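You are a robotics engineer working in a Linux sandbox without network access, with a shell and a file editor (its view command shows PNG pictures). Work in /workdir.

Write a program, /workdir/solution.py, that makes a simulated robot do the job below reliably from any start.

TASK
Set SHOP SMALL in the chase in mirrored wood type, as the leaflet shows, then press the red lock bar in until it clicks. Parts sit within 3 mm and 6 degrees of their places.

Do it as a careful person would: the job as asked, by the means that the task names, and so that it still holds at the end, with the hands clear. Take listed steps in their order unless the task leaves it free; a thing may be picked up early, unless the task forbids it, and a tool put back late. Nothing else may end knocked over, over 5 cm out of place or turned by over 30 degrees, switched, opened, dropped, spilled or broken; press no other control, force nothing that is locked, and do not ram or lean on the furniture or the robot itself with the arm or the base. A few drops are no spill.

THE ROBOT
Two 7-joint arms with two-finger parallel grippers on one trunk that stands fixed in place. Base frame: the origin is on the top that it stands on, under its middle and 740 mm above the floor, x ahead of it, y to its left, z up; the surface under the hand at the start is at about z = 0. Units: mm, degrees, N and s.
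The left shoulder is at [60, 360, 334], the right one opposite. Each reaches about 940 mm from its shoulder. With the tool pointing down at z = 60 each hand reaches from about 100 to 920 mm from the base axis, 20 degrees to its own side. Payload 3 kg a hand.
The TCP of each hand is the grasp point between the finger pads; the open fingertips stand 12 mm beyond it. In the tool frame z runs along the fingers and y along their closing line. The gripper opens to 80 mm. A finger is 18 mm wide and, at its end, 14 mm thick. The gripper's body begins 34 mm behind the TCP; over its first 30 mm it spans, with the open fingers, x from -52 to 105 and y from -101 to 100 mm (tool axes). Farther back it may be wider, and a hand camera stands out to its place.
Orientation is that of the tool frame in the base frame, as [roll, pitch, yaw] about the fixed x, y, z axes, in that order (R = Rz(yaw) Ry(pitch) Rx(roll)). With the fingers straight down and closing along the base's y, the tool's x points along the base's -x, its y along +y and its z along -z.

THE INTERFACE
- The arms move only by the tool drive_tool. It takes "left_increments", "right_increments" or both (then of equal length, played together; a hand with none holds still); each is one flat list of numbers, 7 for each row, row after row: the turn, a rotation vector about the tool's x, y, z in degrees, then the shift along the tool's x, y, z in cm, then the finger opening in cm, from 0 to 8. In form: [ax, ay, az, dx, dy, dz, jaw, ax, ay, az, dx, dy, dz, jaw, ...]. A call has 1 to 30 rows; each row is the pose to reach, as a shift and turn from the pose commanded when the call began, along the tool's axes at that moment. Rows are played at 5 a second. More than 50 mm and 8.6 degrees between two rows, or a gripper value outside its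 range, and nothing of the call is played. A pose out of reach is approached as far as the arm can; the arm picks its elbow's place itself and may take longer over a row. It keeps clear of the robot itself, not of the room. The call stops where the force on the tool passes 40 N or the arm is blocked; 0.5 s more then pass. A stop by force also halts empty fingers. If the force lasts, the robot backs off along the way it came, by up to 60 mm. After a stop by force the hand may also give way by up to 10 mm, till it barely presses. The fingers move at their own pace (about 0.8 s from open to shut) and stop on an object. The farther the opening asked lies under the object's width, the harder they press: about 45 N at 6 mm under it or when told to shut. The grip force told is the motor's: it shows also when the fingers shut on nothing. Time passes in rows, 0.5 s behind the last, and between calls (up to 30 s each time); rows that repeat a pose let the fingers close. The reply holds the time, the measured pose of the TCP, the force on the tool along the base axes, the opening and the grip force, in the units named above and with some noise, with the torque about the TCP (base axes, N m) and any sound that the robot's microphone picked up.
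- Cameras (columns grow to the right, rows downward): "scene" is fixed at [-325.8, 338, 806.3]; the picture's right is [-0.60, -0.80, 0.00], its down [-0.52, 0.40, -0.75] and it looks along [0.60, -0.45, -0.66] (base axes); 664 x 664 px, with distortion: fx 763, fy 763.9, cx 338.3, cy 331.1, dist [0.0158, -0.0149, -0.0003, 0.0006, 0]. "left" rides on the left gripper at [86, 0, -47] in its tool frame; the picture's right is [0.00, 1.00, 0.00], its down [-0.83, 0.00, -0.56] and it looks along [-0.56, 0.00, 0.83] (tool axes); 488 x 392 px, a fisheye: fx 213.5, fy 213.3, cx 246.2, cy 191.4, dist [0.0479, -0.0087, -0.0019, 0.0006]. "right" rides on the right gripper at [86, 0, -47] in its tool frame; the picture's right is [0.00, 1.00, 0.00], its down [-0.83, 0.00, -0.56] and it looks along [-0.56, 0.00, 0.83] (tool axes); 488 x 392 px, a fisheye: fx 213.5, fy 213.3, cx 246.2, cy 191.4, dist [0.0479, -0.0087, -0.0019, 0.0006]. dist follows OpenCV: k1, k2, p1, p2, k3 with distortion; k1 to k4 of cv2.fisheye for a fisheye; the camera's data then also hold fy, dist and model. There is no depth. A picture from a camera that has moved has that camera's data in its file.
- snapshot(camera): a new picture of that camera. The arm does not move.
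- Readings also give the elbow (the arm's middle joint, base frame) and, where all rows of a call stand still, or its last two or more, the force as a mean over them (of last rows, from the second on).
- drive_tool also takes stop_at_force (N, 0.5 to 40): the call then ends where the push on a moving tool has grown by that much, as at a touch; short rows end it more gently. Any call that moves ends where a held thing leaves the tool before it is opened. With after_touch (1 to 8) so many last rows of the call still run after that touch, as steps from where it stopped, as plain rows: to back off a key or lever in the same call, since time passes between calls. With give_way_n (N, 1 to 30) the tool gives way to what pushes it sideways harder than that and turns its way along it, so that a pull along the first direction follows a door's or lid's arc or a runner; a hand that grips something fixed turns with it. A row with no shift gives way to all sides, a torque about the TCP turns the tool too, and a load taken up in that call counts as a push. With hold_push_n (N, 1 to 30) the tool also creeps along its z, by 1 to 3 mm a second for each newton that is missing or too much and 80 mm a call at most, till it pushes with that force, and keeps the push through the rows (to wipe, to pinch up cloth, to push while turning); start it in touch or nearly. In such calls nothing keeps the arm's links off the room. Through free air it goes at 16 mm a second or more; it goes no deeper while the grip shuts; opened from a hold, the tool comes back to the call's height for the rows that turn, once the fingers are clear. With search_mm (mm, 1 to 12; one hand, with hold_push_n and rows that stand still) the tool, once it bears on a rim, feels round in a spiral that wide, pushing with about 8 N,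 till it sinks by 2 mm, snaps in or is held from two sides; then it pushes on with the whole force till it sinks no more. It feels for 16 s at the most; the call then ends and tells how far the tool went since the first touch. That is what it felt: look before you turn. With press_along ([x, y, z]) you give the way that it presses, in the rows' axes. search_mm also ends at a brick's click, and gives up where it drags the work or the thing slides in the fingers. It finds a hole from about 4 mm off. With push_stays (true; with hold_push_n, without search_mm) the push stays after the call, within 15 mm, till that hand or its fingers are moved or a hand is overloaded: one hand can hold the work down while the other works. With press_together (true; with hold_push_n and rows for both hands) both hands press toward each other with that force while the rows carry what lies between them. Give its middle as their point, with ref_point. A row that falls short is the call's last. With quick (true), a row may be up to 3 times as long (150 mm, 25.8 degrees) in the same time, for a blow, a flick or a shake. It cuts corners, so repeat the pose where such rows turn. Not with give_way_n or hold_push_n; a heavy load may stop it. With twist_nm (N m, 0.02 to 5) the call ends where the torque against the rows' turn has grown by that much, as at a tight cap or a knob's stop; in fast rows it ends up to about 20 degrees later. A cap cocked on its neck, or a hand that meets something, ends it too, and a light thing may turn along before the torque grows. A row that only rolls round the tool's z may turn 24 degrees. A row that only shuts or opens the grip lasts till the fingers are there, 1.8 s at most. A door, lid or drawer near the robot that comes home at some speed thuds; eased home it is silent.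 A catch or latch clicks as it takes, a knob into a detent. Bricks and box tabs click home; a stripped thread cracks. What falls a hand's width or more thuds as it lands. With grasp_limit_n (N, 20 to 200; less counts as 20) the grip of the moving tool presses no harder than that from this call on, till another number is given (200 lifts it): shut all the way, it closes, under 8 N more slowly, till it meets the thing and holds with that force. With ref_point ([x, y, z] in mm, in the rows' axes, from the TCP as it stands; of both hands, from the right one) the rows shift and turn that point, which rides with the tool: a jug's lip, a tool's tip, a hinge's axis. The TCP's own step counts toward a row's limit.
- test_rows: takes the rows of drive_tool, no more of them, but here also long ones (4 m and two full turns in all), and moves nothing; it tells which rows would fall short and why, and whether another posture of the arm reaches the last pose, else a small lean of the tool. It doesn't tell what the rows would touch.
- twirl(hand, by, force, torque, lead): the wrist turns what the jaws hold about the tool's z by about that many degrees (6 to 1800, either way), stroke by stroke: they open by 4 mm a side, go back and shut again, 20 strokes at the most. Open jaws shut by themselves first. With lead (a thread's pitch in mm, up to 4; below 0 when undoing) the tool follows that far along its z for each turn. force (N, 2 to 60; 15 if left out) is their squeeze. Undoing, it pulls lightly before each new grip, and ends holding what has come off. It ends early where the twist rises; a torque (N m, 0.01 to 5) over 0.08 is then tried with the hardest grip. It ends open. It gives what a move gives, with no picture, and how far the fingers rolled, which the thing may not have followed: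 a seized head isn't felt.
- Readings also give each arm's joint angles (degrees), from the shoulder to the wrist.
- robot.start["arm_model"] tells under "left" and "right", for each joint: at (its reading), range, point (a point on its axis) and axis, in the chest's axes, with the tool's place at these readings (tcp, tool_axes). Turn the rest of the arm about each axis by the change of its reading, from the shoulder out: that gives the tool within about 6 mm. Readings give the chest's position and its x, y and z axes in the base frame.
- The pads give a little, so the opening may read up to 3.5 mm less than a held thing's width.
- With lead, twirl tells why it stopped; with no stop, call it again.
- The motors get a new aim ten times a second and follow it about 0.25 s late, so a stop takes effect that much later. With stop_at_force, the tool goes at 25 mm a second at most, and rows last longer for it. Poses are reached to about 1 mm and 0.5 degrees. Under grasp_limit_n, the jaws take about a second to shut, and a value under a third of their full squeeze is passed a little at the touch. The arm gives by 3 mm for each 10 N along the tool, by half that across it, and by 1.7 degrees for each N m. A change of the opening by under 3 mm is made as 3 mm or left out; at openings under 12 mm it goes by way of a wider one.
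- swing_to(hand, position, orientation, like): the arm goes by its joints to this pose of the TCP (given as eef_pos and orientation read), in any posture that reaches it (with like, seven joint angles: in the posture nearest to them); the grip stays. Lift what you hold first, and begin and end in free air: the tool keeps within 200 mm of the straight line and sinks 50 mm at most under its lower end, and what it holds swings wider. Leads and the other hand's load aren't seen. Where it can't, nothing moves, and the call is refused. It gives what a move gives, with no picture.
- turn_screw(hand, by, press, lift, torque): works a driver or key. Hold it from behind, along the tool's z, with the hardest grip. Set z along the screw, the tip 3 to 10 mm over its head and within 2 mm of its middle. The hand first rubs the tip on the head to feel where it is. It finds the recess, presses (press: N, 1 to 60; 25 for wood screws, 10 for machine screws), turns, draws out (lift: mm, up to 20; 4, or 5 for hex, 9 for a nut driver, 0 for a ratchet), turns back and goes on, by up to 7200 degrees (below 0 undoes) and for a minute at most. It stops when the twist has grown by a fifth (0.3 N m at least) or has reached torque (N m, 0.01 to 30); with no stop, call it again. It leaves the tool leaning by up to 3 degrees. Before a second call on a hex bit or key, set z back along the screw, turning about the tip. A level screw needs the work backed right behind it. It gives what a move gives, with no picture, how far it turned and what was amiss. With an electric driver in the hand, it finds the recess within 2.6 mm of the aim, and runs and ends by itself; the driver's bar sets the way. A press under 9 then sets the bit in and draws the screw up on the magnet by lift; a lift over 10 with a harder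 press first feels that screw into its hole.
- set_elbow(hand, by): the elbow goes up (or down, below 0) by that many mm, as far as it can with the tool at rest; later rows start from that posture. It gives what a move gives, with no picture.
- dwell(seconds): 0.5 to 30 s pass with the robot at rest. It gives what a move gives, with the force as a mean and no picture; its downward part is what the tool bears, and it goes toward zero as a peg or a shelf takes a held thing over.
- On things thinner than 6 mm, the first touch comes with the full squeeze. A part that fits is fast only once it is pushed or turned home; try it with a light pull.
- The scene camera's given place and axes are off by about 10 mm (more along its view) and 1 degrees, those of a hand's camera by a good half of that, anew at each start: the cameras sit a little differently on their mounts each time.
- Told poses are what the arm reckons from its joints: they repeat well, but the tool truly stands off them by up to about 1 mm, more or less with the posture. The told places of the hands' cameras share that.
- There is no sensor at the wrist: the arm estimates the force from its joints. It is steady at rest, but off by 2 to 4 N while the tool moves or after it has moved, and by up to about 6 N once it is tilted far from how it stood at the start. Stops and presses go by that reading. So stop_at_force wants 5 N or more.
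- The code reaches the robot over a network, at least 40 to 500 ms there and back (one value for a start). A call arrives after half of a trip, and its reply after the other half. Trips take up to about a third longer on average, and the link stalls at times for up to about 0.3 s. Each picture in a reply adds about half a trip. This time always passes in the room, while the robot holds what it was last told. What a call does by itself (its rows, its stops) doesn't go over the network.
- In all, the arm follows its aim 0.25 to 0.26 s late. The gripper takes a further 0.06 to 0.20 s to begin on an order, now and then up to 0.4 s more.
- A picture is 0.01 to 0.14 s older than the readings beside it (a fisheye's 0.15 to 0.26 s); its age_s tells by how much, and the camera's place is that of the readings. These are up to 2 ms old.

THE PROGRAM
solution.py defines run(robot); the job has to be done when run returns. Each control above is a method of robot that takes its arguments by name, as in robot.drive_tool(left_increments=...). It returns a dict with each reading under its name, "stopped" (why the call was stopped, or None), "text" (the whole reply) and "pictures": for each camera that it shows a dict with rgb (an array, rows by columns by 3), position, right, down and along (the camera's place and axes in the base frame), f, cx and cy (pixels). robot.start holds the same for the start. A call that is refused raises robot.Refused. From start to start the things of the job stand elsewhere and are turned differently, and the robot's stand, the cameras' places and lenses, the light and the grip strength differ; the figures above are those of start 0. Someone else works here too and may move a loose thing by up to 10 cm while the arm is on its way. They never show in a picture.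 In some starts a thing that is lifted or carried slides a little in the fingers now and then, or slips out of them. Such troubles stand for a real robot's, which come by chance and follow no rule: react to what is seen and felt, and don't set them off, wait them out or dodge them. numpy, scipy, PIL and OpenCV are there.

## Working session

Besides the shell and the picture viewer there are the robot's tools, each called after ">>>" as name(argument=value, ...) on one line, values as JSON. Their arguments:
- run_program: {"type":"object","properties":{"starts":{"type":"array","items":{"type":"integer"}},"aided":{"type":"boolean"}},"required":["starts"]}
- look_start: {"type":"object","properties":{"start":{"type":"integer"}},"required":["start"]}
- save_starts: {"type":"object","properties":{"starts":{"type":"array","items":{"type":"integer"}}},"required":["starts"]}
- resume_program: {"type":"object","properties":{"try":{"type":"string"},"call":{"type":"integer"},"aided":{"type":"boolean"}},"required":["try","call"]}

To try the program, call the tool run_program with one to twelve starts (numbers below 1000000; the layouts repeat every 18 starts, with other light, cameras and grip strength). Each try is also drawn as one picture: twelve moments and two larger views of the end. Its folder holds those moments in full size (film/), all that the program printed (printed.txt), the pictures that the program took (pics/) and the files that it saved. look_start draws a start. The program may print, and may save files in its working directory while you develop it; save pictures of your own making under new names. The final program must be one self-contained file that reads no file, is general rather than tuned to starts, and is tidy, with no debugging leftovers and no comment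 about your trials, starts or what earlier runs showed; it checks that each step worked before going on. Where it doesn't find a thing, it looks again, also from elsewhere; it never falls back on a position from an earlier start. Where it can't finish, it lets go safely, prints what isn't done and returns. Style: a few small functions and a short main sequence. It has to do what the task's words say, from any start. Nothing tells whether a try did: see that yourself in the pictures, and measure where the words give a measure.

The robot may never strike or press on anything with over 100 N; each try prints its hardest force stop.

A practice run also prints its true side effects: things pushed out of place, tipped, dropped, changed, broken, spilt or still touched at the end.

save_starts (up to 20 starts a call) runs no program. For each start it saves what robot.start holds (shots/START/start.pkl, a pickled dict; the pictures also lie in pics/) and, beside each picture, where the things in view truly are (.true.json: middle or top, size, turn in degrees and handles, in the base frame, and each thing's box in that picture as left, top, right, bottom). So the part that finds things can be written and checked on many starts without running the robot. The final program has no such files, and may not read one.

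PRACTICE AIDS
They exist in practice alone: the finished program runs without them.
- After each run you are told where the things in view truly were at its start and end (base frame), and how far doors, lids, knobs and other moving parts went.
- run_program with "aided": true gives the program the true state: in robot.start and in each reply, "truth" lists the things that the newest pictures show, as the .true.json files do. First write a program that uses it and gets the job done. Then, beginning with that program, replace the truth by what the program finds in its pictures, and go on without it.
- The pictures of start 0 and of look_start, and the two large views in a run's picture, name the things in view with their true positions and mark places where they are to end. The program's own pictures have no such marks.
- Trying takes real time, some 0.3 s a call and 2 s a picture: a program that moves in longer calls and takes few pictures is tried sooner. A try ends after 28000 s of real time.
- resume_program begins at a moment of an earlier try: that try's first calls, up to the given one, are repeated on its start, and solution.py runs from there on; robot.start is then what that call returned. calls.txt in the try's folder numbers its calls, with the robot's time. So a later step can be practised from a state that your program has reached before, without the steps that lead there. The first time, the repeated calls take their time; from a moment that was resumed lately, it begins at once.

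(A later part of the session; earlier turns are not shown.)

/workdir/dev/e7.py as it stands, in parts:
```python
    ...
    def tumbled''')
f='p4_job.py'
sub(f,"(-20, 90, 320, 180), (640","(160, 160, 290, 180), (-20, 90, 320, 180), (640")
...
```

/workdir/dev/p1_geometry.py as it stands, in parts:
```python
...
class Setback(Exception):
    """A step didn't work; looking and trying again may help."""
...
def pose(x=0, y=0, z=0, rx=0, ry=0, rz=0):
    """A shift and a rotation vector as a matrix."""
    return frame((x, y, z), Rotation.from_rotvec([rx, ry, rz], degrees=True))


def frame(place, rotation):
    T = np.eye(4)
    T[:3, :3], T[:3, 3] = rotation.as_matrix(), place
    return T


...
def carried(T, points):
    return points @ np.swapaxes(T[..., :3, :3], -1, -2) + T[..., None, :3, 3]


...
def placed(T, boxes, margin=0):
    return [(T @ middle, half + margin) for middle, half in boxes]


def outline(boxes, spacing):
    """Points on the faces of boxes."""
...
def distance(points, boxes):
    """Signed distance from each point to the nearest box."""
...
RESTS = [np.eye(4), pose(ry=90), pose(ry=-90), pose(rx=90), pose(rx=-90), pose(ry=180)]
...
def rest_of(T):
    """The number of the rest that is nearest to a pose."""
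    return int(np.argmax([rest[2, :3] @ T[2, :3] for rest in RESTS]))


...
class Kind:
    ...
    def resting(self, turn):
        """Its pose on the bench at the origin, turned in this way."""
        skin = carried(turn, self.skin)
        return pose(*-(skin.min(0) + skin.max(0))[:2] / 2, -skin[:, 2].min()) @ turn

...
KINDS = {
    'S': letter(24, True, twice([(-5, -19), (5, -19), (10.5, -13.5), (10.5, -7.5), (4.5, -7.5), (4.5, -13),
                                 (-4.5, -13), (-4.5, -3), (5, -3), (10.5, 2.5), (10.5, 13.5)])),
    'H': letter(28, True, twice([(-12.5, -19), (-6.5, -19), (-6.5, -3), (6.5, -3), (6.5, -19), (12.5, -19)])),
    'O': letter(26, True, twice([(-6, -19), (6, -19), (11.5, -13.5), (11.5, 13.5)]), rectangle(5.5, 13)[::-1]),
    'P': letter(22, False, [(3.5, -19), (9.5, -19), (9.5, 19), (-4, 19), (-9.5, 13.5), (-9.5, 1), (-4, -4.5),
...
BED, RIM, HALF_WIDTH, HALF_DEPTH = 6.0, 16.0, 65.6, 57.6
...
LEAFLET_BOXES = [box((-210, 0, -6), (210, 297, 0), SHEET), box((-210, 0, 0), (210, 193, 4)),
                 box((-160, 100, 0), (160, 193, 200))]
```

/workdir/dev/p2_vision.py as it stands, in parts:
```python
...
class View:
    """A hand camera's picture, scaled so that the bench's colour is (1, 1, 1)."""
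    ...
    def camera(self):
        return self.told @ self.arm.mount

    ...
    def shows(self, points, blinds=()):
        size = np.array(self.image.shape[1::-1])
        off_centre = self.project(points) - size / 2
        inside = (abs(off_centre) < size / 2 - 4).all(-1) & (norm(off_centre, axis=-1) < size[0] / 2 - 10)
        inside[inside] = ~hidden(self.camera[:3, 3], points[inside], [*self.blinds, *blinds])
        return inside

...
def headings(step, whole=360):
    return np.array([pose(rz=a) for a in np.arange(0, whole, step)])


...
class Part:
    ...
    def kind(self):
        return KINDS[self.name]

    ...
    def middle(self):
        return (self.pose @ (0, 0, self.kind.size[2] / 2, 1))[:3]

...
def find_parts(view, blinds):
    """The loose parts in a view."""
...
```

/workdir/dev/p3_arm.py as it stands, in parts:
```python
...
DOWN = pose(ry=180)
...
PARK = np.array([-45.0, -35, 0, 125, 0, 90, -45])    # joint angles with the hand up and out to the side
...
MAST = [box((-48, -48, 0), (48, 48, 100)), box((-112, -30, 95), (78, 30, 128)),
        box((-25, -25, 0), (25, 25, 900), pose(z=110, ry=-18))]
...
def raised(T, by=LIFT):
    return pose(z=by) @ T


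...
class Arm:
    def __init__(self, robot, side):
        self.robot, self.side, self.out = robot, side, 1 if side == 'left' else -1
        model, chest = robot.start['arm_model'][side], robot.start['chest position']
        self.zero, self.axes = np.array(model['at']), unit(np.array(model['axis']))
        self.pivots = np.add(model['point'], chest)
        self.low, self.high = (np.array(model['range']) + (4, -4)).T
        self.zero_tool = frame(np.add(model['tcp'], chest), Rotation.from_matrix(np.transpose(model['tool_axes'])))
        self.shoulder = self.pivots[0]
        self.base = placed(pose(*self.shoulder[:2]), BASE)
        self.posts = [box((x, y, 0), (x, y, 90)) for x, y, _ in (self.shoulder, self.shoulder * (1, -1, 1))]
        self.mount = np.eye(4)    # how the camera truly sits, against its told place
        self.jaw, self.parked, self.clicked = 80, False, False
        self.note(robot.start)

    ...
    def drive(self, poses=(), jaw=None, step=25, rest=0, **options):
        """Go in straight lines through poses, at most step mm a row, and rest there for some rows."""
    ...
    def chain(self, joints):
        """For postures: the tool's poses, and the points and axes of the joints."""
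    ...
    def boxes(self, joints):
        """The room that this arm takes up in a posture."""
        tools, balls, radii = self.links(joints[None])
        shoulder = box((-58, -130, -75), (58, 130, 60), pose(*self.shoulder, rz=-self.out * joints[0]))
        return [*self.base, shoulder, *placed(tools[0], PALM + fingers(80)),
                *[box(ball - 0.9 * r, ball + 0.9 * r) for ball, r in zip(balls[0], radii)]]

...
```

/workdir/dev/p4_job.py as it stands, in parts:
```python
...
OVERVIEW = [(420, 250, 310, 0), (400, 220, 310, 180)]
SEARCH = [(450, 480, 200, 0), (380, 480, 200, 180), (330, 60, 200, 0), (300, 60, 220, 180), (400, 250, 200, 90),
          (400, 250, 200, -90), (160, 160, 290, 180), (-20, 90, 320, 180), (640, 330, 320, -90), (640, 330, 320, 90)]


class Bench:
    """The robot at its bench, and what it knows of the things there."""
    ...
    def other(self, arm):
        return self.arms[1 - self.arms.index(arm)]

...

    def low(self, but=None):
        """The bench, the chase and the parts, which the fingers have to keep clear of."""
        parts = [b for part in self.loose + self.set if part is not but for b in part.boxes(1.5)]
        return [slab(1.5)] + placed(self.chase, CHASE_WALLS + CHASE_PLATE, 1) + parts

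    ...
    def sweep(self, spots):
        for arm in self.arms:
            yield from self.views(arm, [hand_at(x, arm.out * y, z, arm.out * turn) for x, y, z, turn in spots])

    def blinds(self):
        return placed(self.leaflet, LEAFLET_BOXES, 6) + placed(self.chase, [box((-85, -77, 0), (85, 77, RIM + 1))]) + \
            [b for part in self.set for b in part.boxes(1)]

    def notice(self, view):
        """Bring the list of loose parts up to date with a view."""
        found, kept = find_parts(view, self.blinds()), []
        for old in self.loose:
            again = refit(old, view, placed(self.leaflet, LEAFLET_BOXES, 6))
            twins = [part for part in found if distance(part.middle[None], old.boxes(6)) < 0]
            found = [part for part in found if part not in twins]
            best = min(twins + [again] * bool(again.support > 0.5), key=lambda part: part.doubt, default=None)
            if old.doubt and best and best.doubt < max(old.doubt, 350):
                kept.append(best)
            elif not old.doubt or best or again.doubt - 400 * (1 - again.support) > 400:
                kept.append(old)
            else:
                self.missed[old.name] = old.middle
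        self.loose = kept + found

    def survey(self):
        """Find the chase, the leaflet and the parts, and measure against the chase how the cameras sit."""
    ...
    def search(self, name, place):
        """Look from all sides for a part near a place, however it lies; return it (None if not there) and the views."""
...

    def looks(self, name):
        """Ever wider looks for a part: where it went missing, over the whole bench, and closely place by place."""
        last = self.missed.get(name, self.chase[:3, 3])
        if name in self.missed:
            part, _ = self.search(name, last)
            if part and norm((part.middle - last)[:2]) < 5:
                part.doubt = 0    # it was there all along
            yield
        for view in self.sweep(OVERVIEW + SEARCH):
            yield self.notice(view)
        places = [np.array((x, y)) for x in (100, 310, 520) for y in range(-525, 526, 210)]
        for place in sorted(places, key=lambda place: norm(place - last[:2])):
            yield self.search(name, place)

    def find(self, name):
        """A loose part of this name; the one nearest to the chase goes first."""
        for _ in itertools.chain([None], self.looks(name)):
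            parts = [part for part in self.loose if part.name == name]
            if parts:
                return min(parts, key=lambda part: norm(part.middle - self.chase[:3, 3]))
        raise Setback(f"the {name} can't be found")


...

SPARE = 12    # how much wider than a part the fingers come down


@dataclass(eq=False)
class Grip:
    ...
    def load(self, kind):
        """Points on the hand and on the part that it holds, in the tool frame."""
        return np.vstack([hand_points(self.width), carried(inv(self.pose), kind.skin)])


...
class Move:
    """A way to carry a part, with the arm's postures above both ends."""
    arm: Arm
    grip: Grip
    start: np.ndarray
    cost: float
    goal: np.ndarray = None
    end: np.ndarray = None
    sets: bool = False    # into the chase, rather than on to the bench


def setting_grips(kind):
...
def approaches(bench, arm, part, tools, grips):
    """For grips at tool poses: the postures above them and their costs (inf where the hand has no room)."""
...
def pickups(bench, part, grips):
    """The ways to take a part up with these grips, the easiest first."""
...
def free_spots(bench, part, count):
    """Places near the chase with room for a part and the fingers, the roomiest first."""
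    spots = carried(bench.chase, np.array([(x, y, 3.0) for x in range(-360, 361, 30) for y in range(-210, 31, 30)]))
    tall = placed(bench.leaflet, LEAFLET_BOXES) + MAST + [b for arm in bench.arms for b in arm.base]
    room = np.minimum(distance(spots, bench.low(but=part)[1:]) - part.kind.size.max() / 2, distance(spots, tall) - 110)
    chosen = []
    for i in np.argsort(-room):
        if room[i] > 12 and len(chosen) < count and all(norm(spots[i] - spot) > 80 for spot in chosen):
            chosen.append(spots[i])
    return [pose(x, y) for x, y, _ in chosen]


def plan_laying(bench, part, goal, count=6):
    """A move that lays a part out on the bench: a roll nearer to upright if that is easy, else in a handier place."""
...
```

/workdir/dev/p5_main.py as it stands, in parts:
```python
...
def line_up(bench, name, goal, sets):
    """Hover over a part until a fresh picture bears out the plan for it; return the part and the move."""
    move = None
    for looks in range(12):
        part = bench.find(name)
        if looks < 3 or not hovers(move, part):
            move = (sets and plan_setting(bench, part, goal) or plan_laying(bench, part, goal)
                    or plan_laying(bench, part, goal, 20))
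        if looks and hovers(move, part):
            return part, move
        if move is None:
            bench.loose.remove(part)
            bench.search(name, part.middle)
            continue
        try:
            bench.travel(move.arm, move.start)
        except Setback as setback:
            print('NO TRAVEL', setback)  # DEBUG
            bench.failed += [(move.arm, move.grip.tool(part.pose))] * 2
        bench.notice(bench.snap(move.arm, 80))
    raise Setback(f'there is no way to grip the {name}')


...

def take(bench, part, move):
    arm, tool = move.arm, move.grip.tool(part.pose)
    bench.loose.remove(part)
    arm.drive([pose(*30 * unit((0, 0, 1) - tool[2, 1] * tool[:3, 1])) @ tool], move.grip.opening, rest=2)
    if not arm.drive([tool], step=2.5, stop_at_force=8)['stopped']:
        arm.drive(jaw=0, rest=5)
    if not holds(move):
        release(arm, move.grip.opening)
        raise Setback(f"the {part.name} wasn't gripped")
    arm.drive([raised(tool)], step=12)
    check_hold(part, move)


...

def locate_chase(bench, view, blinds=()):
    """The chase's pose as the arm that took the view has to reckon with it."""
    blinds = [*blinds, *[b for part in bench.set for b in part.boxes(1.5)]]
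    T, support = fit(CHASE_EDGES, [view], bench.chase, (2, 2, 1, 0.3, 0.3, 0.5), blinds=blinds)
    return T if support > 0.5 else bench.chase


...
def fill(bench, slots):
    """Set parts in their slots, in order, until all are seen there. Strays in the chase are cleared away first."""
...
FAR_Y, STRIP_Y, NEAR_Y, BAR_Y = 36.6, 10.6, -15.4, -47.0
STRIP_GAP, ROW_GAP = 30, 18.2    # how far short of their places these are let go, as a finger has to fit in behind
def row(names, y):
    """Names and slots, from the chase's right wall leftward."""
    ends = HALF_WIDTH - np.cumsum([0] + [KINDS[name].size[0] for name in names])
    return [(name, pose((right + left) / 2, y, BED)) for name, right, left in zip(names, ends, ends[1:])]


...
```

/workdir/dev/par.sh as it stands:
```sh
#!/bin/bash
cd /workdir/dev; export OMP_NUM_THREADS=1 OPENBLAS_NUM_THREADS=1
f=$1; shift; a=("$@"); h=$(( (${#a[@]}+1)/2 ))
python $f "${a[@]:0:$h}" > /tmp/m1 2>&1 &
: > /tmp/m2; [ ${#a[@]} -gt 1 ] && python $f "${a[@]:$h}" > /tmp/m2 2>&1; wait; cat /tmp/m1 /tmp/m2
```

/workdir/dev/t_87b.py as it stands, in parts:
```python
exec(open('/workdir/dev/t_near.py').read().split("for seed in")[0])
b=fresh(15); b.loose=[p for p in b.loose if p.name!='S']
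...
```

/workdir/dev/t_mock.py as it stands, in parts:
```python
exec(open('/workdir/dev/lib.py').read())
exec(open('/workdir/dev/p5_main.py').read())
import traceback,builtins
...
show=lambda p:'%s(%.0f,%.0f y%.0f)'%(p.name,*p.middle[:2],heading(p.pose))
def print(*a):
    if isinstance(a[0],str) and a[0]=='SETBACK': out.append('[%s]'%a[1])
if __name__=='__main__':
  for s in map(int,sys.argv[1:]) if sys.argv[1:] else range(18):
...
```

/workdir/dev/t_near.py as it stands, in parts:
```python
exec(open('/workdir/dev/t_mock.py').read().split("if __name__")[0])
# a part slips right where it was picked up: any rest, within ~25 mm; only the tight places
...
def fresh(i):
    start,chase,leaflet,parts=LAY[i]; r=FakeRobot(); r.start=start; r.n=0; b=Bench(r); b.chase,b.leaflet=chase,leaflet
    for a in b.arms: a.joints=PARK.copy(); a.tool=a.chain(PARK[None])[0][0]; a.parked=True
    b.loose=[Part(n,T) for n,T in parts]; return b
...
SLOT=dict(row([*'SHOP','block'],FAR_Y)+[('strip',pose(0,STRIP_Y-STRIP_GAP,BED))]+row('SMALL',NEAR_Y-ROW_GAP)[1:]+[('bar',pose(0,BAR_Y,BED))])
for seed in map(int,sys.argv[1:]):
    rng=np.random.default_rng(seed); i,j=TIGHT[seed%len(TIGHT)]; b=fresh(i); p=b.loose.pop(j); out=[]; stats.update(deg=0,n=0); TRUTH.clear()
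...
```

```bash
cd /workdir/dev; time timeout 570 ./par.sh t_near.py $(seq 0 59) | cut -c1-170
```

```text
0 of 39 lay 0 M rest 4 [560. 165.  21.] gap 69 Ml*4>0:4 Mr-1 7s
1 of 39 lay 1 S rest 2 [608. 155.  12.] gap 37 Sl*2>2:5 Sl*2>0:3 Sl-2 28s
2 of 39 lay 1 M rest 4 [448.  27.  21.] gap 62 Ml*4>0:4 Ml-2 6s
3 of 39 lay 2 A rest 4 [502.   8.  21.] gap 39 Ar*4>4:3 Ar*4>0:3 Ar-2 17s
4 of 39 lay 3 S rest 3 [511. 298.  21.] gap 83 Sl*3>3:3 Sl*3>0:3 Sl-1 19s
5 of 39 lay 4 S rest 2 [68. 69. 12.] gap 6 Sr*2>2:9 Sl*2>0:3 Sl-2 11s
6 of 39 lay 4 P rest 2 [467. 147.  11.] gap 15 Pr*2>2:7 Pr*2>0:2 Pl-2 13s
7 of 39 lay 6 S rest 5 [107. 228.  12.] gap 28 Sr*5>2:6 Sl*2>0:2 Sr-2 11s
8 of 39 lay 6 L rest 3 [169. 347.  21.] gap 25 Ll*3>3:11 Lr*3>0:2 Lr-2 20s
9 of 39 lay 6 bar rest 4 [ 100. -226.   10.] gap 29 bal*4>0:7 bal-1 10s
10 of 39 lay 7 S rest 3 [504.  18.  21.] gap 34 Sr*3>3:3 Sr*3>0:2 Sl-2 16s
11 of 39 lay 8 O rest 1 [132. 225.  13.] gap 50 Or*1>1:5 Or*1>0:3 Ol-1 14s
12 of 39 lay 8 P rest 2 [482. 309.  11.] gap 43 Pl*2>2:6 Pl*2>0:3 Pl-2 21s
13 of 39 lay 8 M rest 4 [53. 91. 21.] gap 25 Mr*4>4:7 Mr*4>0:3 Ml-1 104s
14 of 39 lay 8 L rest 1 [453. -33.  10.] gap 15 Lr*1>0:4 Ll-1 6s
15 of 39 lay 8 L rest 5 [429. 191.  12.] gap 43 Lr*5>2:5 Ll*2>0:3 Ll-2 13s
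16 of 39 lay 8 block rest 1 [ 476. -209.   15.] gap 17 bll*1>1:5 bll*1>0:3 bll-2 14s
17 of 39 lay 9 O rest 3 [197. 307.  21.] gap 55 Or*3>3:7 Ol*3>0:2 Or-2 13s
18 of 39 lay 9 M rest 4 [554. 219.  21.] gap 41 Ml*4>0:3 Mr-1 11s
19 of 39 lay 10 P rest 1 [ 522. -108.   11.] gap 12 Pl*1>1:6 Pl*1>0:3 Pr-2 14s
20 of 39 lay 10 L rest 4 [190. 420.  21.] gap 55 Ll*4>4:9 Lr*4>0:2 Ll-2 14s
21 of 39 lay 10 L rest 1 [199. 274.  10.] gap 66 Lr*1>1:6 Lr*1>0:3 Ll-2 12s
22 of 39 lay 11 S rest 3 [  93. -228.   21.] gap 31 Sl*3>3:8 Sl*3>0:3 Sl-2 12s
23 of 39 lay 11 O rest 0 [315. -37.  12.] gap 35 Ol-2 3s
24 of 39 lay 11 M rest 1 [  29. -113.   18.] gap 44 Ml*1>1:6 Mr*1>0:3 Ml-2 28s
25 of 39 lay 11 L rest 1 [118. -81.  10.] gap 61 Ll*1>1:5 Ll*1>0:3 Ll-2 10s
26 of 39 lay 11 L rest 4 [-25. 208.  21.] gap 44 Lr*4>4:6 Lr*4>0:3 Ll-2 42s
27 of 39 lay 11 block rest 0 [ 440. -159.    9.] gap 24 bll*0>0:-0 bll-2 8s
28 of 39 lay 12 S rest 2 [505. -46.  12.] gap 27 Sr*2>0:3 Sl-2 6s
29 of 39 lay 12 L rest 5 [173. 267.  12.] gap 55 Lr*5>4:4 Lr*4>0:3 Ll-2 20s
30 of 39 lay 13 O rest 1 [458. -85.  13.] gap 15 Ol*1>0:4 Ol-2 6s
31 of 39 lay 13 L rest 1 [469. 160.  10.] gap 32 Lr*1>0:3 Ll-2 7s
32 of 39 lay 14 L rest 4 [113.  47.  21.] gap 51 Lr*4>4:5 Lr*4>0:3 Ll-1 15s
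33 of 39 lay 14 strip rest 3 [ 90. -77.   5.] gap 31 stl*3>3:11 stl*3>1:8 str*1>0:4 str-2 14s
34 of 39 lay 15 S rest 0 [ 82. 238.  12.] gap 14 Sr*0>0:8(-30,0) Sr-1 12s
35 of 39 lay 16 L rest 1 [ 72. 219.  10.] gap 22 Lr*1>1:7 Ll*1>0:3 Lr-2 15s
36 of 39 lay 17 M rest 1 [516. 244.  18.] gap 24 Ml*1>0:4 Mr-1 7s
37 of 39 lay 17 bar rest 0 [107. -78.  18.] gap 55 bal*0>0:2 bar-1 4s
38 of 39 lay 17 O rest 2 [73. 89. 13.] gap 26 Or*2>2:7 Or*2>0:3 Ol-2 25s
39 of 39 lay 0 M rest 5 [566. 158.  12.] gap 53 Ml*5>1:5 Mr*1>0:3 Ml-2 18s
40 of 39 lay 1 S rest 1 [580. 139.  12.] gap 22 Sl*1>1:6 Sl*1>0:3 Sl-2 17s
41 of 39 lay 1 M rest 2 [460.  33.  18.] gap 47 Mr*2>0:4 Mr-1 7s
42 of 39 lay 2 A rest 0 [493.  22.  12.] gap 39 Ar*0>0:-0 Ar-2 8s
43 of 39 lay 3 S rest 1 [524. 264.  12.] gap 44 Sl*1>1:4 Sl*1>0:3 Sl-2 16s
44 of 39 lay 4 S rest 2 [90. 78. 12.] gap 29 Sr*2>2:6 Sr*2>0:3 Sl-2 12s
45 of 39 lay 4 P rest 5 [431. 187.  12.] gap 51 Pr*5>2:4 Pr*2>0:3 Pl-2 13s
46 of 39 lay 6 S rest 1 [121. 228.  12.] gap 40 Sr*1>1:6 Sr*1>0:2 Sl-2 11s
47 of 39 lay 6 L rest 0 [190. 339.  12.] gap 40 Lr*0>0:6 Lr-2 16s
48 of 39 lay 6 bar rest 0 [  94. -214.   18.] gap 44 bal*0>0:3 bal-1 3s
49 of 39 lay 7 S rest 0 [512.  15.  12.] gap 18 Sr*0>0:2(-30,0) Sr-2 22s
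50 of 39 lay 8 O rest 3 [105. 217.  21.] gap 41 Or*3>0:5 Or-2 7s
51 of 39 lay 8 P rest 1 [457. 299.  11.] gap 39 Pl*1>0:4 Pl-1 5s
52 of 39 lay 8 M rest 5 [103.  76.  12.] gap 39 Ml*5>1:5 Mr*1>0:3 Ml-1 11s
53 of 39 lay 8 L rest 3 [464. -28.  21.] gap 11 Lr*3>0:3 Ll-1 9s
54 of 39 lay 8 L rest 1 [414. 231.  10.] gap 53 Lr*1>0:3 Lr-2 10s
55 of 39 lay 8 block rest 3 [ 422. -230.   21.] gap 69 blr*3>0:3 blr-2 7s
56 of 39 lay 9 O rest 1 [197. 342.  13.] gap 44 Or*1>1:8 Or*1>0:2 Ol-2 12s
57 of 39 lay 9 M rest 0 [578. 232.  12.] gap 46 Ml1 23s
58 of 39 lay 10 P rest 1 [ 508. -146.   11.] gap 20 Pl*1>1:5 Pl*1>0:3 Pr-2 14s
59 of 39 lay 10 L rest 3 [196. 428.  21.] gap 63 Ll*3>0:4 Ll-2 8s
real	8m46.972s
user	14m36.195s
sys	0m2.849s
```

```bash
cd /workdir/dev; cat > t_pic.py <<'E'
exec(open('/workdir/dev/t_near.py').read().split("for seed in")[0].replace("exec(open('/workdir/dev/t_mock.py').read().split(\"if __name__\")[0])","exec(open('/workdir/dev/t_mock.py').read().split('stats={}')[0])"))
from PIL import Image
CAM=frame((86,0,-47),Rotation.from_matrix(np.column_stack([(0,1,0),(-.83,0,-.56),(-.56,0,.83)])))
def pic(b,f):
    j=json.load(open(f+'.json')); j['rgb']=np.array(Image.open(f+'.png').convert('RGB'))
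    a=b.arms[f.endswith('right')]; a.width=80
    a.tool=frame(j['position'],Rotation.from_matrix(np.column_stack([j['right'],j['down'],j['along']])))@inv(CAM)
    return View(j,a,MAST+a.base+b.other(a).boxes(PARK))
if __name__=='__main__':
  b=fresh(11)
  for f in sorted(glob.glob('/workdir/runs/038_start83/pics/*.png')):
    n=int(os.path.basename(f)[:3]) if os.path.basename(f)[:3].isdigit() else 0
    if n==0 or (60<n<585): continue
    v=pic(b,f[:-4]); sees=v.shows(np.array([[20,191,20.]]),b.blinds())[0]
    if v.camera[2,3]<230 and not sees: continue
    P=[p for p in find_parts(v,b.blinds()) if norm(p.middle[:2]-(20,191))<40 or norm(p.middle-b.chase[:3,3])>480]
    print(os.path.basename(f),v.camera[:3,3].round(),'sees' if sees else '',[show(p) for p in P])
E
OMP_NUM_THREADS=1 python t_pic.py; grep -h "^1[0-9] \|^[0-9] " ../runs/03[3457]_*/dbg.txt | cut -d' ' -f1 | sort | uniq -c
```

```text
007_left.png [334. 250. 357.]  ['L(611.2,670.9,11.5 y-41.1 r1213 s0.63)']
012_left.png [486. 221. 357.]  ['L(404.3,702.1,11.5 y32.0 r1167 s0.67)']
020_right.png [ 334. -249.  358.]  []
025_right.png [ 486. -221.  357.] sees []
048_right.png [ 338. -223.  167.] sees []
605_left.png [602. 761. 167.] sees []
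610_left.png [334. 249. 357.]  ['L(609.0,668.4,11.5 y-40.5 r1160 s0.77)']
614_left.png [486. 221. 357.]  []
618_left.png [364. 480. 247.]  []
622_left.png [466. 480. 247.]  []
626_left.png [386.  61. 267.] sees []
630_left.png [246. 161. 338.] sees ['L(18.8,200.8,11.5 y-131.3 r700 s0.47)']
635_left.png [639. 416. 368.] sees []
639_left.png [640. 244. 367.]  ['L(827.6,683.4,11.5 y-31.2 r1090 s0.77)']
661_left.png [334. 249. 358.]  ['L(610.4,669.7,11.5 y-39.6 r1203 s0.66)']
679_left.png [605. 762. 167.] sees []
683_left.png [334. 249. 357.]  []
687_left.png [486. 221. 357.]  ['L(418.0,701.0,11.5 y-141.7 r1204 s0.54)']
702_left.png [503. 695. 167.] sees []
710_left.png [334. 249. 357.]  ['L(609.7,670.1,11.5 y-40.3 r1176 s0.73)']
728_left.png [604. 763. 167.] sees []
732_left.png [333. 249. 357.]  []
736_left.png [486. 221. 357.]  []
740_left.png [364. 479. 247.]  []
744_left.png [466. 481. 247.]  []
748_left.png [386.  60. 267.] sees []
752_left.png [246. 161. 337.] sees []
757_left.png [640. 416. 367.] sees []
761_left.png [641. 244. 367.]  ['L(833.1,676.4,11.5 y157.8 r1162 s0.55)']
783_left.png [334. 249. 358.]  []
787_left.png [486. 221. 357.]  ['L(541.2,523.3,11.5 y171.9 r840 s0.46)', 'L(401.0,708.0,11.5 y29.4 r1189 s0.63)']
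805_left.png [486. 703. 167.] sees []
813_left.png [334. 250. 357.]  ['L(610.6,671.6,11.5 y-37.8 r1202 s0.67)']
817_left.png [486. 221. 357.]  []
821_left.png [364. 480. 248.]  []
825_left.png [466. 481. 247.]  []
829_left.png [386.  61. 267.] sees []
833_left.png [246. 161. 337.] sees ['L(18.6,200.5,11.5 y-131.2 r608 s0.70)']
845_right.png [  9.  93. 169.] sees ['L(24.5,195.1,11.5 y-130.4 r302 s0.81)']
849_right.png [ -4. 100. 153.] sees ['L(25.0,194.9,11.5 y-130.7 r296 s0.79)']
852_right.png [  0. 108. 117.] sees ['L(24.3,197.2,11.5 y-130.5 r382 s0.52)']
      4 11
     30 12
      4 13
      1 14
```

```bash
cd /workdir/dev; mkdir -p bak2; cp p?_*.py bak2/; cp /tmp/p3_old.py bak2/p3_arm.py; python - <<'E'
def sub(f, old, new):
    s=open(f).read(); assert s.count(old)==1,(f,old,s.count(old)); open(f,'w').write(s.replace(old,new))
p4,p5='p4_job.py','p5_main.py'
sub(p4,"""(640, 330, 320, 90)]

""","""(640, 330, 320, 90)]
WORK_AREA = 650    # what seems to lie farther from the chase than this is the floor or the furniture

""")
sub(p4,"""        found, kept = find_parts(view, self.blinds()), []
""","""        found = [part for part in find_parts(view, self.blinds()) if norm(part.middle - self.chase[:3, 3]) < WORK_AREA]
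        kept = []
""")
s=open(p4).read()
a=s.index("    def looks(self, name):"); b=s.index("        raise Setback(f\"the {name} can't be found\")")
s=s[:a]+'''    def look_again(self, name):
        """A look for a part where it went missing."""
        if name in self.missed:
            last = self.missed[name]
            part, _ = self.search(name, last)
            if part and norm((part.middle - last)[:2]) < 5:
                part.doubt = 0    # it was there all along
            yield

    def look_around(self, name):
        """Ever closer looks for a part: over the whole bench, then place by place."""
        last = self.missed.get(name, self.chase[:3, 3])
        for view in self.sweep(OVERVIEW + SEARCH):
            yield self.notice(view)
        places = [np.array((x, y)) for x in (100, 310, 520) for y in range(-525, 526, 210)]
        for place in sorted(places, key=lambda place: norm(place - last[:2])):
            yield self.search(name, place)

    def find(self, name, further_looks):
        """A loose part of this name; the one nearest to the chase goes first."""
        for _ in itertools.chain([None], self.look_again(name), further_looks):
            parts = [part for part in self.loose if part.name == name]
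            if parts:
                return min(parts, key=lambda part: norm(part.middle - self.chase[:3, 3]))
'''+s[b:]
open(p4,'w').write(s)
sub(p4,'''    def low(self, but=None):''','''    def fixtures(self):
        return placed(self.leaflet, LEAFLET_BOXES) + MAST + [b for arm in self.arms for b in arm.base]

    def low(self, but=None):''')
sub(p4,'''    tall = placed(bench.leaflet, LEAFLET_BOXES) + MAST + [b for arm in bench.arms for b in arm.base]
    room = np.minimum(distance(spots, bench.low(but=part)[1:]) - part.kind.size.max() / 2, distance(spots, tall) - 110)
''','''    room = np.minimum(distance(spots, bench.low(but=part)[1:]) - part.kind.size.max() / 2,
                      distance(spots, bench.fixtures()) - 110)
''')
sub(p4,'''    sets: bool = False    # into the chase, rather than on to the bench
''','''    sets: bool = False    # into the chase, rather than on to the bench
    drag: np.ndarray = None    # a shift along the bench, instead of a carry
''')
s=open(p4).read().rstrip('\n')+'''


def plan_dragging(bench, part):
    """A move that draws a part out of a tight spot with a fingertip on its top; None if there is none."""
    skin, drags = carried(part.pose, outline(part.kind.boxes, 6)), {}
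    for way in headings(15):
        path = skin + np.linspace(0, DRAG, 7)[:, None, None] * way[:3, 0]
        gaps, room = distance(path, bench.low(but=part)[1:]).min(1), distance(path, bench.fixtures()).min(1)
        if gaps.min() >= min(gaps[0], 2) and room.min() >= min(room[0], 20):
            for out, lean, turn in itertools.product((0, 6), (30, 45, 60), (0, 180)):
                tip = pose(*part.middle[:2], skin[:, 2].max()) @ way @ pose(x=out, ry=lean)
                cost = out / 4 + 6 * np.exp(-room[-1] / 40) + 3 * np.exp(-gaps[-1] / 20)
                drags[Grip(inv(part.pose) @ tip @ pose(-9, 0, 12, rz=turn) @ DOWN, 0, cost)] = pose(*DRAG * way[:3, 0])
    for move in pickups(bench, part, list(drags)):
        end = drags[move.grip] @ move.grip.tool(part.pose)
        if np.isfinite(approaches(bench, move.arm, part, end[None], [move.grip])[1][0]):
            return replace(move, drag=drags[move.grip])
    return None


'''
open(p4,'w').write(s)
sub(p4,"SPARE = 12    # how much wider than a part the fingers come down\n","SPARE = 12    # how much wider than a part the fingers come down\nDRAG = 45     # how far a part that can't be gripped is drawn along the bench\n")
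sub(p5,'''    move = None
    for looks in range(12):
        part = bench.find(name)
''','''    move, further_looks = None, bench.look_around(name)
    for looks in range(18):
        part = bench.find(name, further_looks)
''')
sub(p5,"or plan_laying(bench, part, goal, 20))","or plan_laying(bench, part, goal, 20) or plan_dragging(bench, part))")
sub(p5,'''def locate_chase(''','''def drag(bench, part, move):
    """Draw a part along the bench with the shut fingers on its top, and see where it ends up."""
    arm, tool = move.arm, move.grip.tool(part.pose)
    bench.loose.remove(part)
    arm.drive([raised(tool, 15)], 0, rest=5)
    if arm.drive([raised(tool, -7)], step=2.5, stop_at_force=6)['stopped']:
        arm.drive([move.drag @ arm.tool], step=4, hold_push_n=7, press_along=(-arm.tool[2, :3]).tolist())
    arm.drive([raised(arm.tool)], step=12)
    bench.failed.append((arm, tool))    # should it still lie there, another way is tried
    return bench.search(part.name, carried(move.drag, part.middle[None])[0])[1]


def locate_chase(''')
sub(p5,'''    try:
        take(bench, part, move)
''','''    try:
        if move.drag is not None:
            return drag(bench, part, move)
        take(bench, part, move)
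''')
E
cat > t_87.py <<'E'
exec(open('/workdir/dev/t_near.py').read().split("for seed in")[0])
for rest in (1,):
  for turn in (0,):
    b=fresh(15); b.loose=[p for p in b.loose if p.name!='S']
    q=Part('S',pose(131,283,.01,rz=-27+turn)@KINDS['S'].resting(RESTS[rest])); b.loose.append(q)
    t=time.time(); m=plan_dragging(b,q); T=m.grip.tool(q.pose)
    builtins.print(rest,turn,m and (m.arm.side,m.cost,m.drag[:3,3],T[:3,3],np.degrees(np.arccos(-T[2,2])),m.start),'%.0fs'%(time.time()-t))
E
OMP_NUM_THREADS=1 python t_87.py; tail -c 200 p4_job.py | cat -A | tail -5; cat final.py
```

```text
1 0 ('right', np.float64(6.727864198919807), array([ 39. , -22.5,   0. ]), array([136.1, 280.1,  37.8]), np.float64(59.999999999999986), array([ 65.1,  41.4,   7.4, 106. ,  77.7,  55.5,  39.1])) 0s
        if np.isfinite(approaches(bench, move.arm, part, end[None], [move.grip])[1][0]):$
            return replace(move, drag=drags[move.grip])$
    return None$
$
$
import re,py_compile
s=''.join(open(f'/workdir/dev/{f}.py').read() for f in ('p1_geometry','p2_vision','p3_arm','p4_job','p5_main'))
s=''.join(l for l in s.splitlines(True) if not l.rstrip().endswith('# DEBUG'))
for a,b in [("except Setback as setback:","except Setback:"),
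            ("        reply = arm.drive([place @ pose(x, y, z, rz=turn)","        arm.drive([place @ pose(x, y, z, rz=turn)"),
            ("                reply = arm.drive([home], step=2, rest=1)","                arm.drive([home], step=2, rest=1)"),
            ("    T, support = fits[int(fits[1][1] > fits[0][1] + 0.08)]\n    return inv(view.tool) @ T","    return inv(view.tool) @ fits[int(fits[1][1] > fits[0][1] + 0.08)][0]")]:
    assert a in s,a; s=s.replace(a,b)
s=re.sub(r'\n+(# -{20,})',r'\n\n\n\1',s)
open('/workdir/solution.py','w').write(s.rstrip()+'\n'); py_compile.compile('/workdir/solution.py',doraise=True); print(s.count('\n'),'lines')
```

```bash
cd /workdir/dev; cat >> dbg.py <<'E'
_drag = drag
def drag(bench, part, move):
    T = move.grip.tool(part.pose)
    print('#%d DRAG' % bench.robot.n, show(part), 'rest', rest_of(part.pose), move.arm.side, '%.1f' % move.cost, 'lean %.0f' % np.degrees(np.arccos(-T[2, 2])), T[:3, 3], move.drag[:3, 3])
    return _drag(bench, part, move)
E
sed -i 's/grep "search\\|/grep "search\\|DRAG\\|/' sum.sh
cat > x_87.py <<'E'
def job(bench):
    bench.survey()
    bench.set = [Part(n, bench.chase @ T) for n, T in row([*'SHOP', 'block'], FAR_Y) + [('strip', pose(0, STRIP_Y, BED))]]
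    bench.loose = [p for p in bench.loose if norm(p.middle - bench.chase[:3, 3]) > 100]
    print([show(p) for p in bench.loose])
    bench.missed['S'] = np.array([131., 283, 12])
    fill(bench, row('SMALL', NEAR_Y - ROW_GAP)[:1])
E
./mk.sh p1_geometry.py p2_vision.py p3_arm.py p4_job.py p5_main.py dbg.py x_job.py x_87.py
```

```text
built
```

>>> resume_program(try="038_start87", call=233, aided=true)

```text
start 87: the program ran to its end; ended at 1727 s after 541 calls; force stops 0; side effects: none; picture: runs/039_start87/film.png
truly, at the start (base frame, mm): type letter h middle [313.0, 45.0, 12.0], turned 9.0 degrees; type letter o middle [181.0, 104.0, 12.0], turned -44.0 degrees; type letter p middle [395.0, -315.0, 12.0], turned 163.0 degrees; type letter s middle [72.0, 241.0, 12.0], turned 32.0 degrees; type letter m middle [175.0, -139.0, 12.0], turned -178.0 degrees; type letter a middle [177.0, -248.0, 12.0], turned -75.0 degrees; type letter l middle [153.0, -50.0, 12.0], turned 39.0 degrees; type letter l middle [216.0, -17.0, 12.0], turned 119.0 degrees; spacing block middle [239.0, -278.0, 9.0], turned 23.0 degrees; spacing strip middle [374.0, -392.0, 9.0], turned 168.0 degrees; lock bar middle [151.0, -482.0, 10.0], turned 8.0 degrees; type setting leaflet middle [583.0, -168.0, 133.0], turned -91.0 degrees
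truly, at the end (base frame, mm): type letter s middle [367.0, -204.0, 18.0], turned -90.0 degrees; type letter h middle [367.0, -178.0, 18.0], turned -90.0 degrees; type letter o middle [367.0, -151.0, 18.0], turned -90.0 degrees; type letter p middle [367.0, -126.0, 18.0], turned -90.0 degrees; type letter s middle [296.0, -204.0, 18.0], turned 90.0 degrees; type letter m middle [175.0, -139.0, 12.0], turned -178.0 degrees; type letter a middle [177.0, -248.0, 12.0], turned -75.0 degrees; type letter l middle [153.0, -50.0, 12.0], turned 39.0 degrees; type letter l middle [216.0, -17.0, 12.0], turned 119.0 degrees; spacing block middle [366.0, -100.0, 15.0], turned -90.0 degrees; spacing strip middle [340.0, -151.0, 15.0], turned -90.0 degrees; lock bar middle [151.0, -482.0, 10.0], turned 8.0 degrees; type setting leaflet middle [583.0, -168.0, 133.0], turned -91.0 degrees
DONE
cpu 352 searches 13
```

```bash
cd /workdir; cut -c1-260 runs/039_start87/dbg.txt
```

```text
['A(176.2,-247.6,11.5 y-75.0 r338 s0.91)', 'M(175.1,-138.6,11.6 y-178.2 r415 s0.88)', 'L(153.8,-50.0,11.5 y38.2 r365 s1.00)', 'L(216.6,-16.0,11.5 y119.5 r265 s1.00)', 'bar(150.9,-482.5,10.1 y10.3 r1039 s0.60)']
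#68 search S [131. 283.  12.] 4 views from 10 S(130.5,283.5,11.5 y152.7 r0 s0.98) rest 5 true [([131.0, 283.0, 12.0], -27.0, 180)]
   #71 REFUSED swing_to it found no way there; nothing moved
NO TRAVEL the right hand fell short
   #78 REFUSED swing_to it found no way there; nothing moved
NO TRAVEL the left hand fell short
#84 DRAG S(130.5,283.5,11.5 y152.7 r0 s0.98) rest 5 left 7.6 lean 60 [138.9 275.1  36.8] [ 31.8 -31.8   0. ]
SETBACK the left hand fell short 87
   #99 REFUSED swing_to it found no way there; nothing moved
#112 search S [170.2 244.   99.7] 4 views from 17 S(134.7,281.1,11.5 y-28.5 r0 s0.97) rest 5 true [([135.0, 281.0, 12.0], -29.0, 180)]
   #114 REFUSED swing_to it found no way there; nothing moved
#117 take S(134.7,281.1,11.5 y-28.5 r0 s0.97) right 7.2 lean 52 0 0 LAY 5>2 [323.3 202.7  19.7] w42
SETBACK the right hand fell short 119
#137 search S [147.7 273.7 101. ] 4 views from 22 S(134.5,280.9,11.5 y-28.8 r0 s0.97) rest 5 true [([135.0, 281.0, 12.0], -29.0, 180)]
   #141 REFUSED swing_to it found no way there; nothing moved
#144 take S(134.5,280.9,11.5 y-28.8 r0 s0.97) left 8.7 lean 52 0 0 LAY 5>2 [293.1  67.9  19.7] w42
SETBACK the left hand fell short 145
#169 search S [148.3 273.2  99.7] 4 views from 27 S(134.9,281.0,11.5 y150.5 r0 s0.97) rest 5 true [([135.0, 281.0, 12.0], -29.0, 180)]
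   #171 REFUSED swing_to it found no way there; nothing moved
#174 take S(134.9,281.0,11.5 y150.5 r0 s0.97) right 10.8 lean 52 0 0 LAY 5>1 [323.3 202.7  19.7] w42
SETBACK the right hand fell short 176
#194 search S [148.  273.9  99.7] 4 views from 32 S(134.3,280.9,11.5 y151.4 r0 s0.95) rest 5 true [([135.0, 281.0, 12.0], -29.0, 180)]
   #198 REFUSED swing_to it found no way there; nothing moved
#201 take S(134.3,280.9,11.5 y151.4 r0 s0.95) left 12.8 lean 52 0 0 LAY 5>1 [293.1  67.9  19.7] w42
SETBACK the left hand fell short 203
#227 search S [148.3 273.8  99.7] 4 views from 37 S(134.9,281.1,11.5 y150.7 r0 s0.96) rest 5 true [([135.0, 281.0, 12.0], -29.0, 180)]
   #231 REFUSED swing_to it found no way there; nothing moved
#234 take S(134.9,281.1,11.5 y150.7 r0 s0.96) left 19.5 lean 52 -30 0 LAY 5>5 [270.8 150.4  23. ] w42
SETBACK the left hand fell short 236
#259 search S [148.4 274.1  99.9] 4 views from 42 S(134.8,281.1,11.5 y150.9 r0 s0.96) rest 5 true [([135.0, 281.0, 12.0], -29.0, 180)]
   #261 REFUSED swing_to it found no way there; nothing moved
#264 take S(134.8,281.1,11.5 y150.9 r0 s0.96) right 20.3 lean 52 -30 0 LAY 5>5 [210.7  90.5  23. ] w42
SETBACK the right hand fell short 266
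#284 search S [147.7 274.1  99.7] 4 views from 47 S(134.6,280.9,11.5 y151.1 r0 s0.93) rest 5 true [([135.0, 281.0, 12.0], -29.0, 180)]
   #288 REFUSED swing_to it found no way there; nothing moved
#291 take S(134.6,280.9,11.5 y151.1 r0 s0.93) left 23.4 lean 52 -30 0 LAY 5>5 [270.8 150.4  23. ] w42
SETBACK the left hand fell short 292
#316 search S [148.3 274.1  99.9] 4 views from 52 S(135.0,281.3,11.5 y151.1 r0 s0.95) rest 5 true [([135.0, 281.0, 12.0], -29.0, 180)]
   #318 REFUSED swing_to it found no way there; nothing moved
#321 take S(135.0,281.3,11.5 y151.1 r0 s0.95) right 24.2 lean 52 -30 0 LAY 5>5 [210.7  90.5  23. ] w42
SETBACK the right hand fell short 323
#341 search S [147.5 274.3  99.2] 4 views from 57 S(134.5,281.1,11.5 y-28.9 r0 s0.95) rest 5 true [([135.0, 281.0, 12.0], -29.0, 180)]
#346 DRAG S(134.5,281.1,11.5 y-28.9 r0 s0.95) rest 5 right 4.6 lean 60 [138.7 276.9  36.8] [ 31.8 -31.8   0. ]
SETBACK the right hand fell short 349
   #365 REFUSED swing_to it found no way there; nothing moved
#379 search S [170.3 244.7  99.6] 4 views from 62 S(134.4,280.9,11.5 y-29.2 r0 s0.96) rest 5 true [([135.0, 281.0, 12.0], -29.0, 180)]
   #384 REFUSED swing_to it found no way there; nothing moved
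NO TRAVEL the left hand fell short
   #387 REFUSED swing_to it found no way there; nothing moved
NO TRAVEL the left arm didn't arrive: None
   #394 REFUSED swing_to it found no way there; nothing moved
NO TRAVEL the right hand fell short
   #398 REFUSED swing_to it found no way there; nothing moved
NO TRAVEL the right hand fell short
   #405 REFUSED swing_to it found no way there; nothing moved
NO TRAVEL the left hand fell short
   #412 REFUSED swing_to it found no way there; nothing moved
NO TRAVEL the right hand fell short
#418 DRAG S(134.4,280.9,11.5 y-29.2 r0 s0.96) rest 5 right 10.6 lean 60 [138.6 276.8  36.8] [ 31.8 -31.8   0. ]
SETBACK the right hand fell short 421
   #437 REFUSED swing_to it found no way there; nothing moved
#451 search S [170.3 244.7  99. ] 4 views from 73 S(138.4,280.5,11.5 y-30.8 r0 s0.93) rest 5 true [([138.0, 280.0, 12.0], -31.0, 180)]
#456 take S(138.4,280.5,11.5 y-30.8 r0 s0.93) right 18.0 lean 52 -15 0 LAY 5>5 [210.7  90.5  23. ] w42
held S [ 0. -0.  0. -0.  0.  0.] 0.00
#482 search S [210.7  90.5  11.5] 4 views from 79 S(206.8,85.7,12.0 y46.1 r0 s0.85) rest 1 true [([207.0, 85.0, 12.0], 46.0, 90)]
#485 take S(206.8,85.7,12.0 y46.1 r0 s0.85) right 2.6 lean 22 0 0 LAY 1>0 [300.6  64.6   4.5] w42
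held S [-0.2 -0.3  0.3  0.  -0.1 -0.3] 1.00
#505 take S(300.9,64.5,11.5 y90.1 r205 s0.96) left -1.7 lean 0 0 0 SET w42
held S [-0.5  0.1 -0.4 -0.  -0.1  0.2] 0.82
    [-6  0  3] -> [-6.  -0.7  2.2] [0.0, 0.2, 1.8]
    [3 0 3] -> [0.6 1.  2.5] [-0.8, -0.6, 1.8]
    [ 0.6  0.  -2. ] -> [ 0.4 -0.8  0.2] [-0.2, -0.5, 4.2]
set S [-0.3  0.6 -0.1] 0.86 True
```

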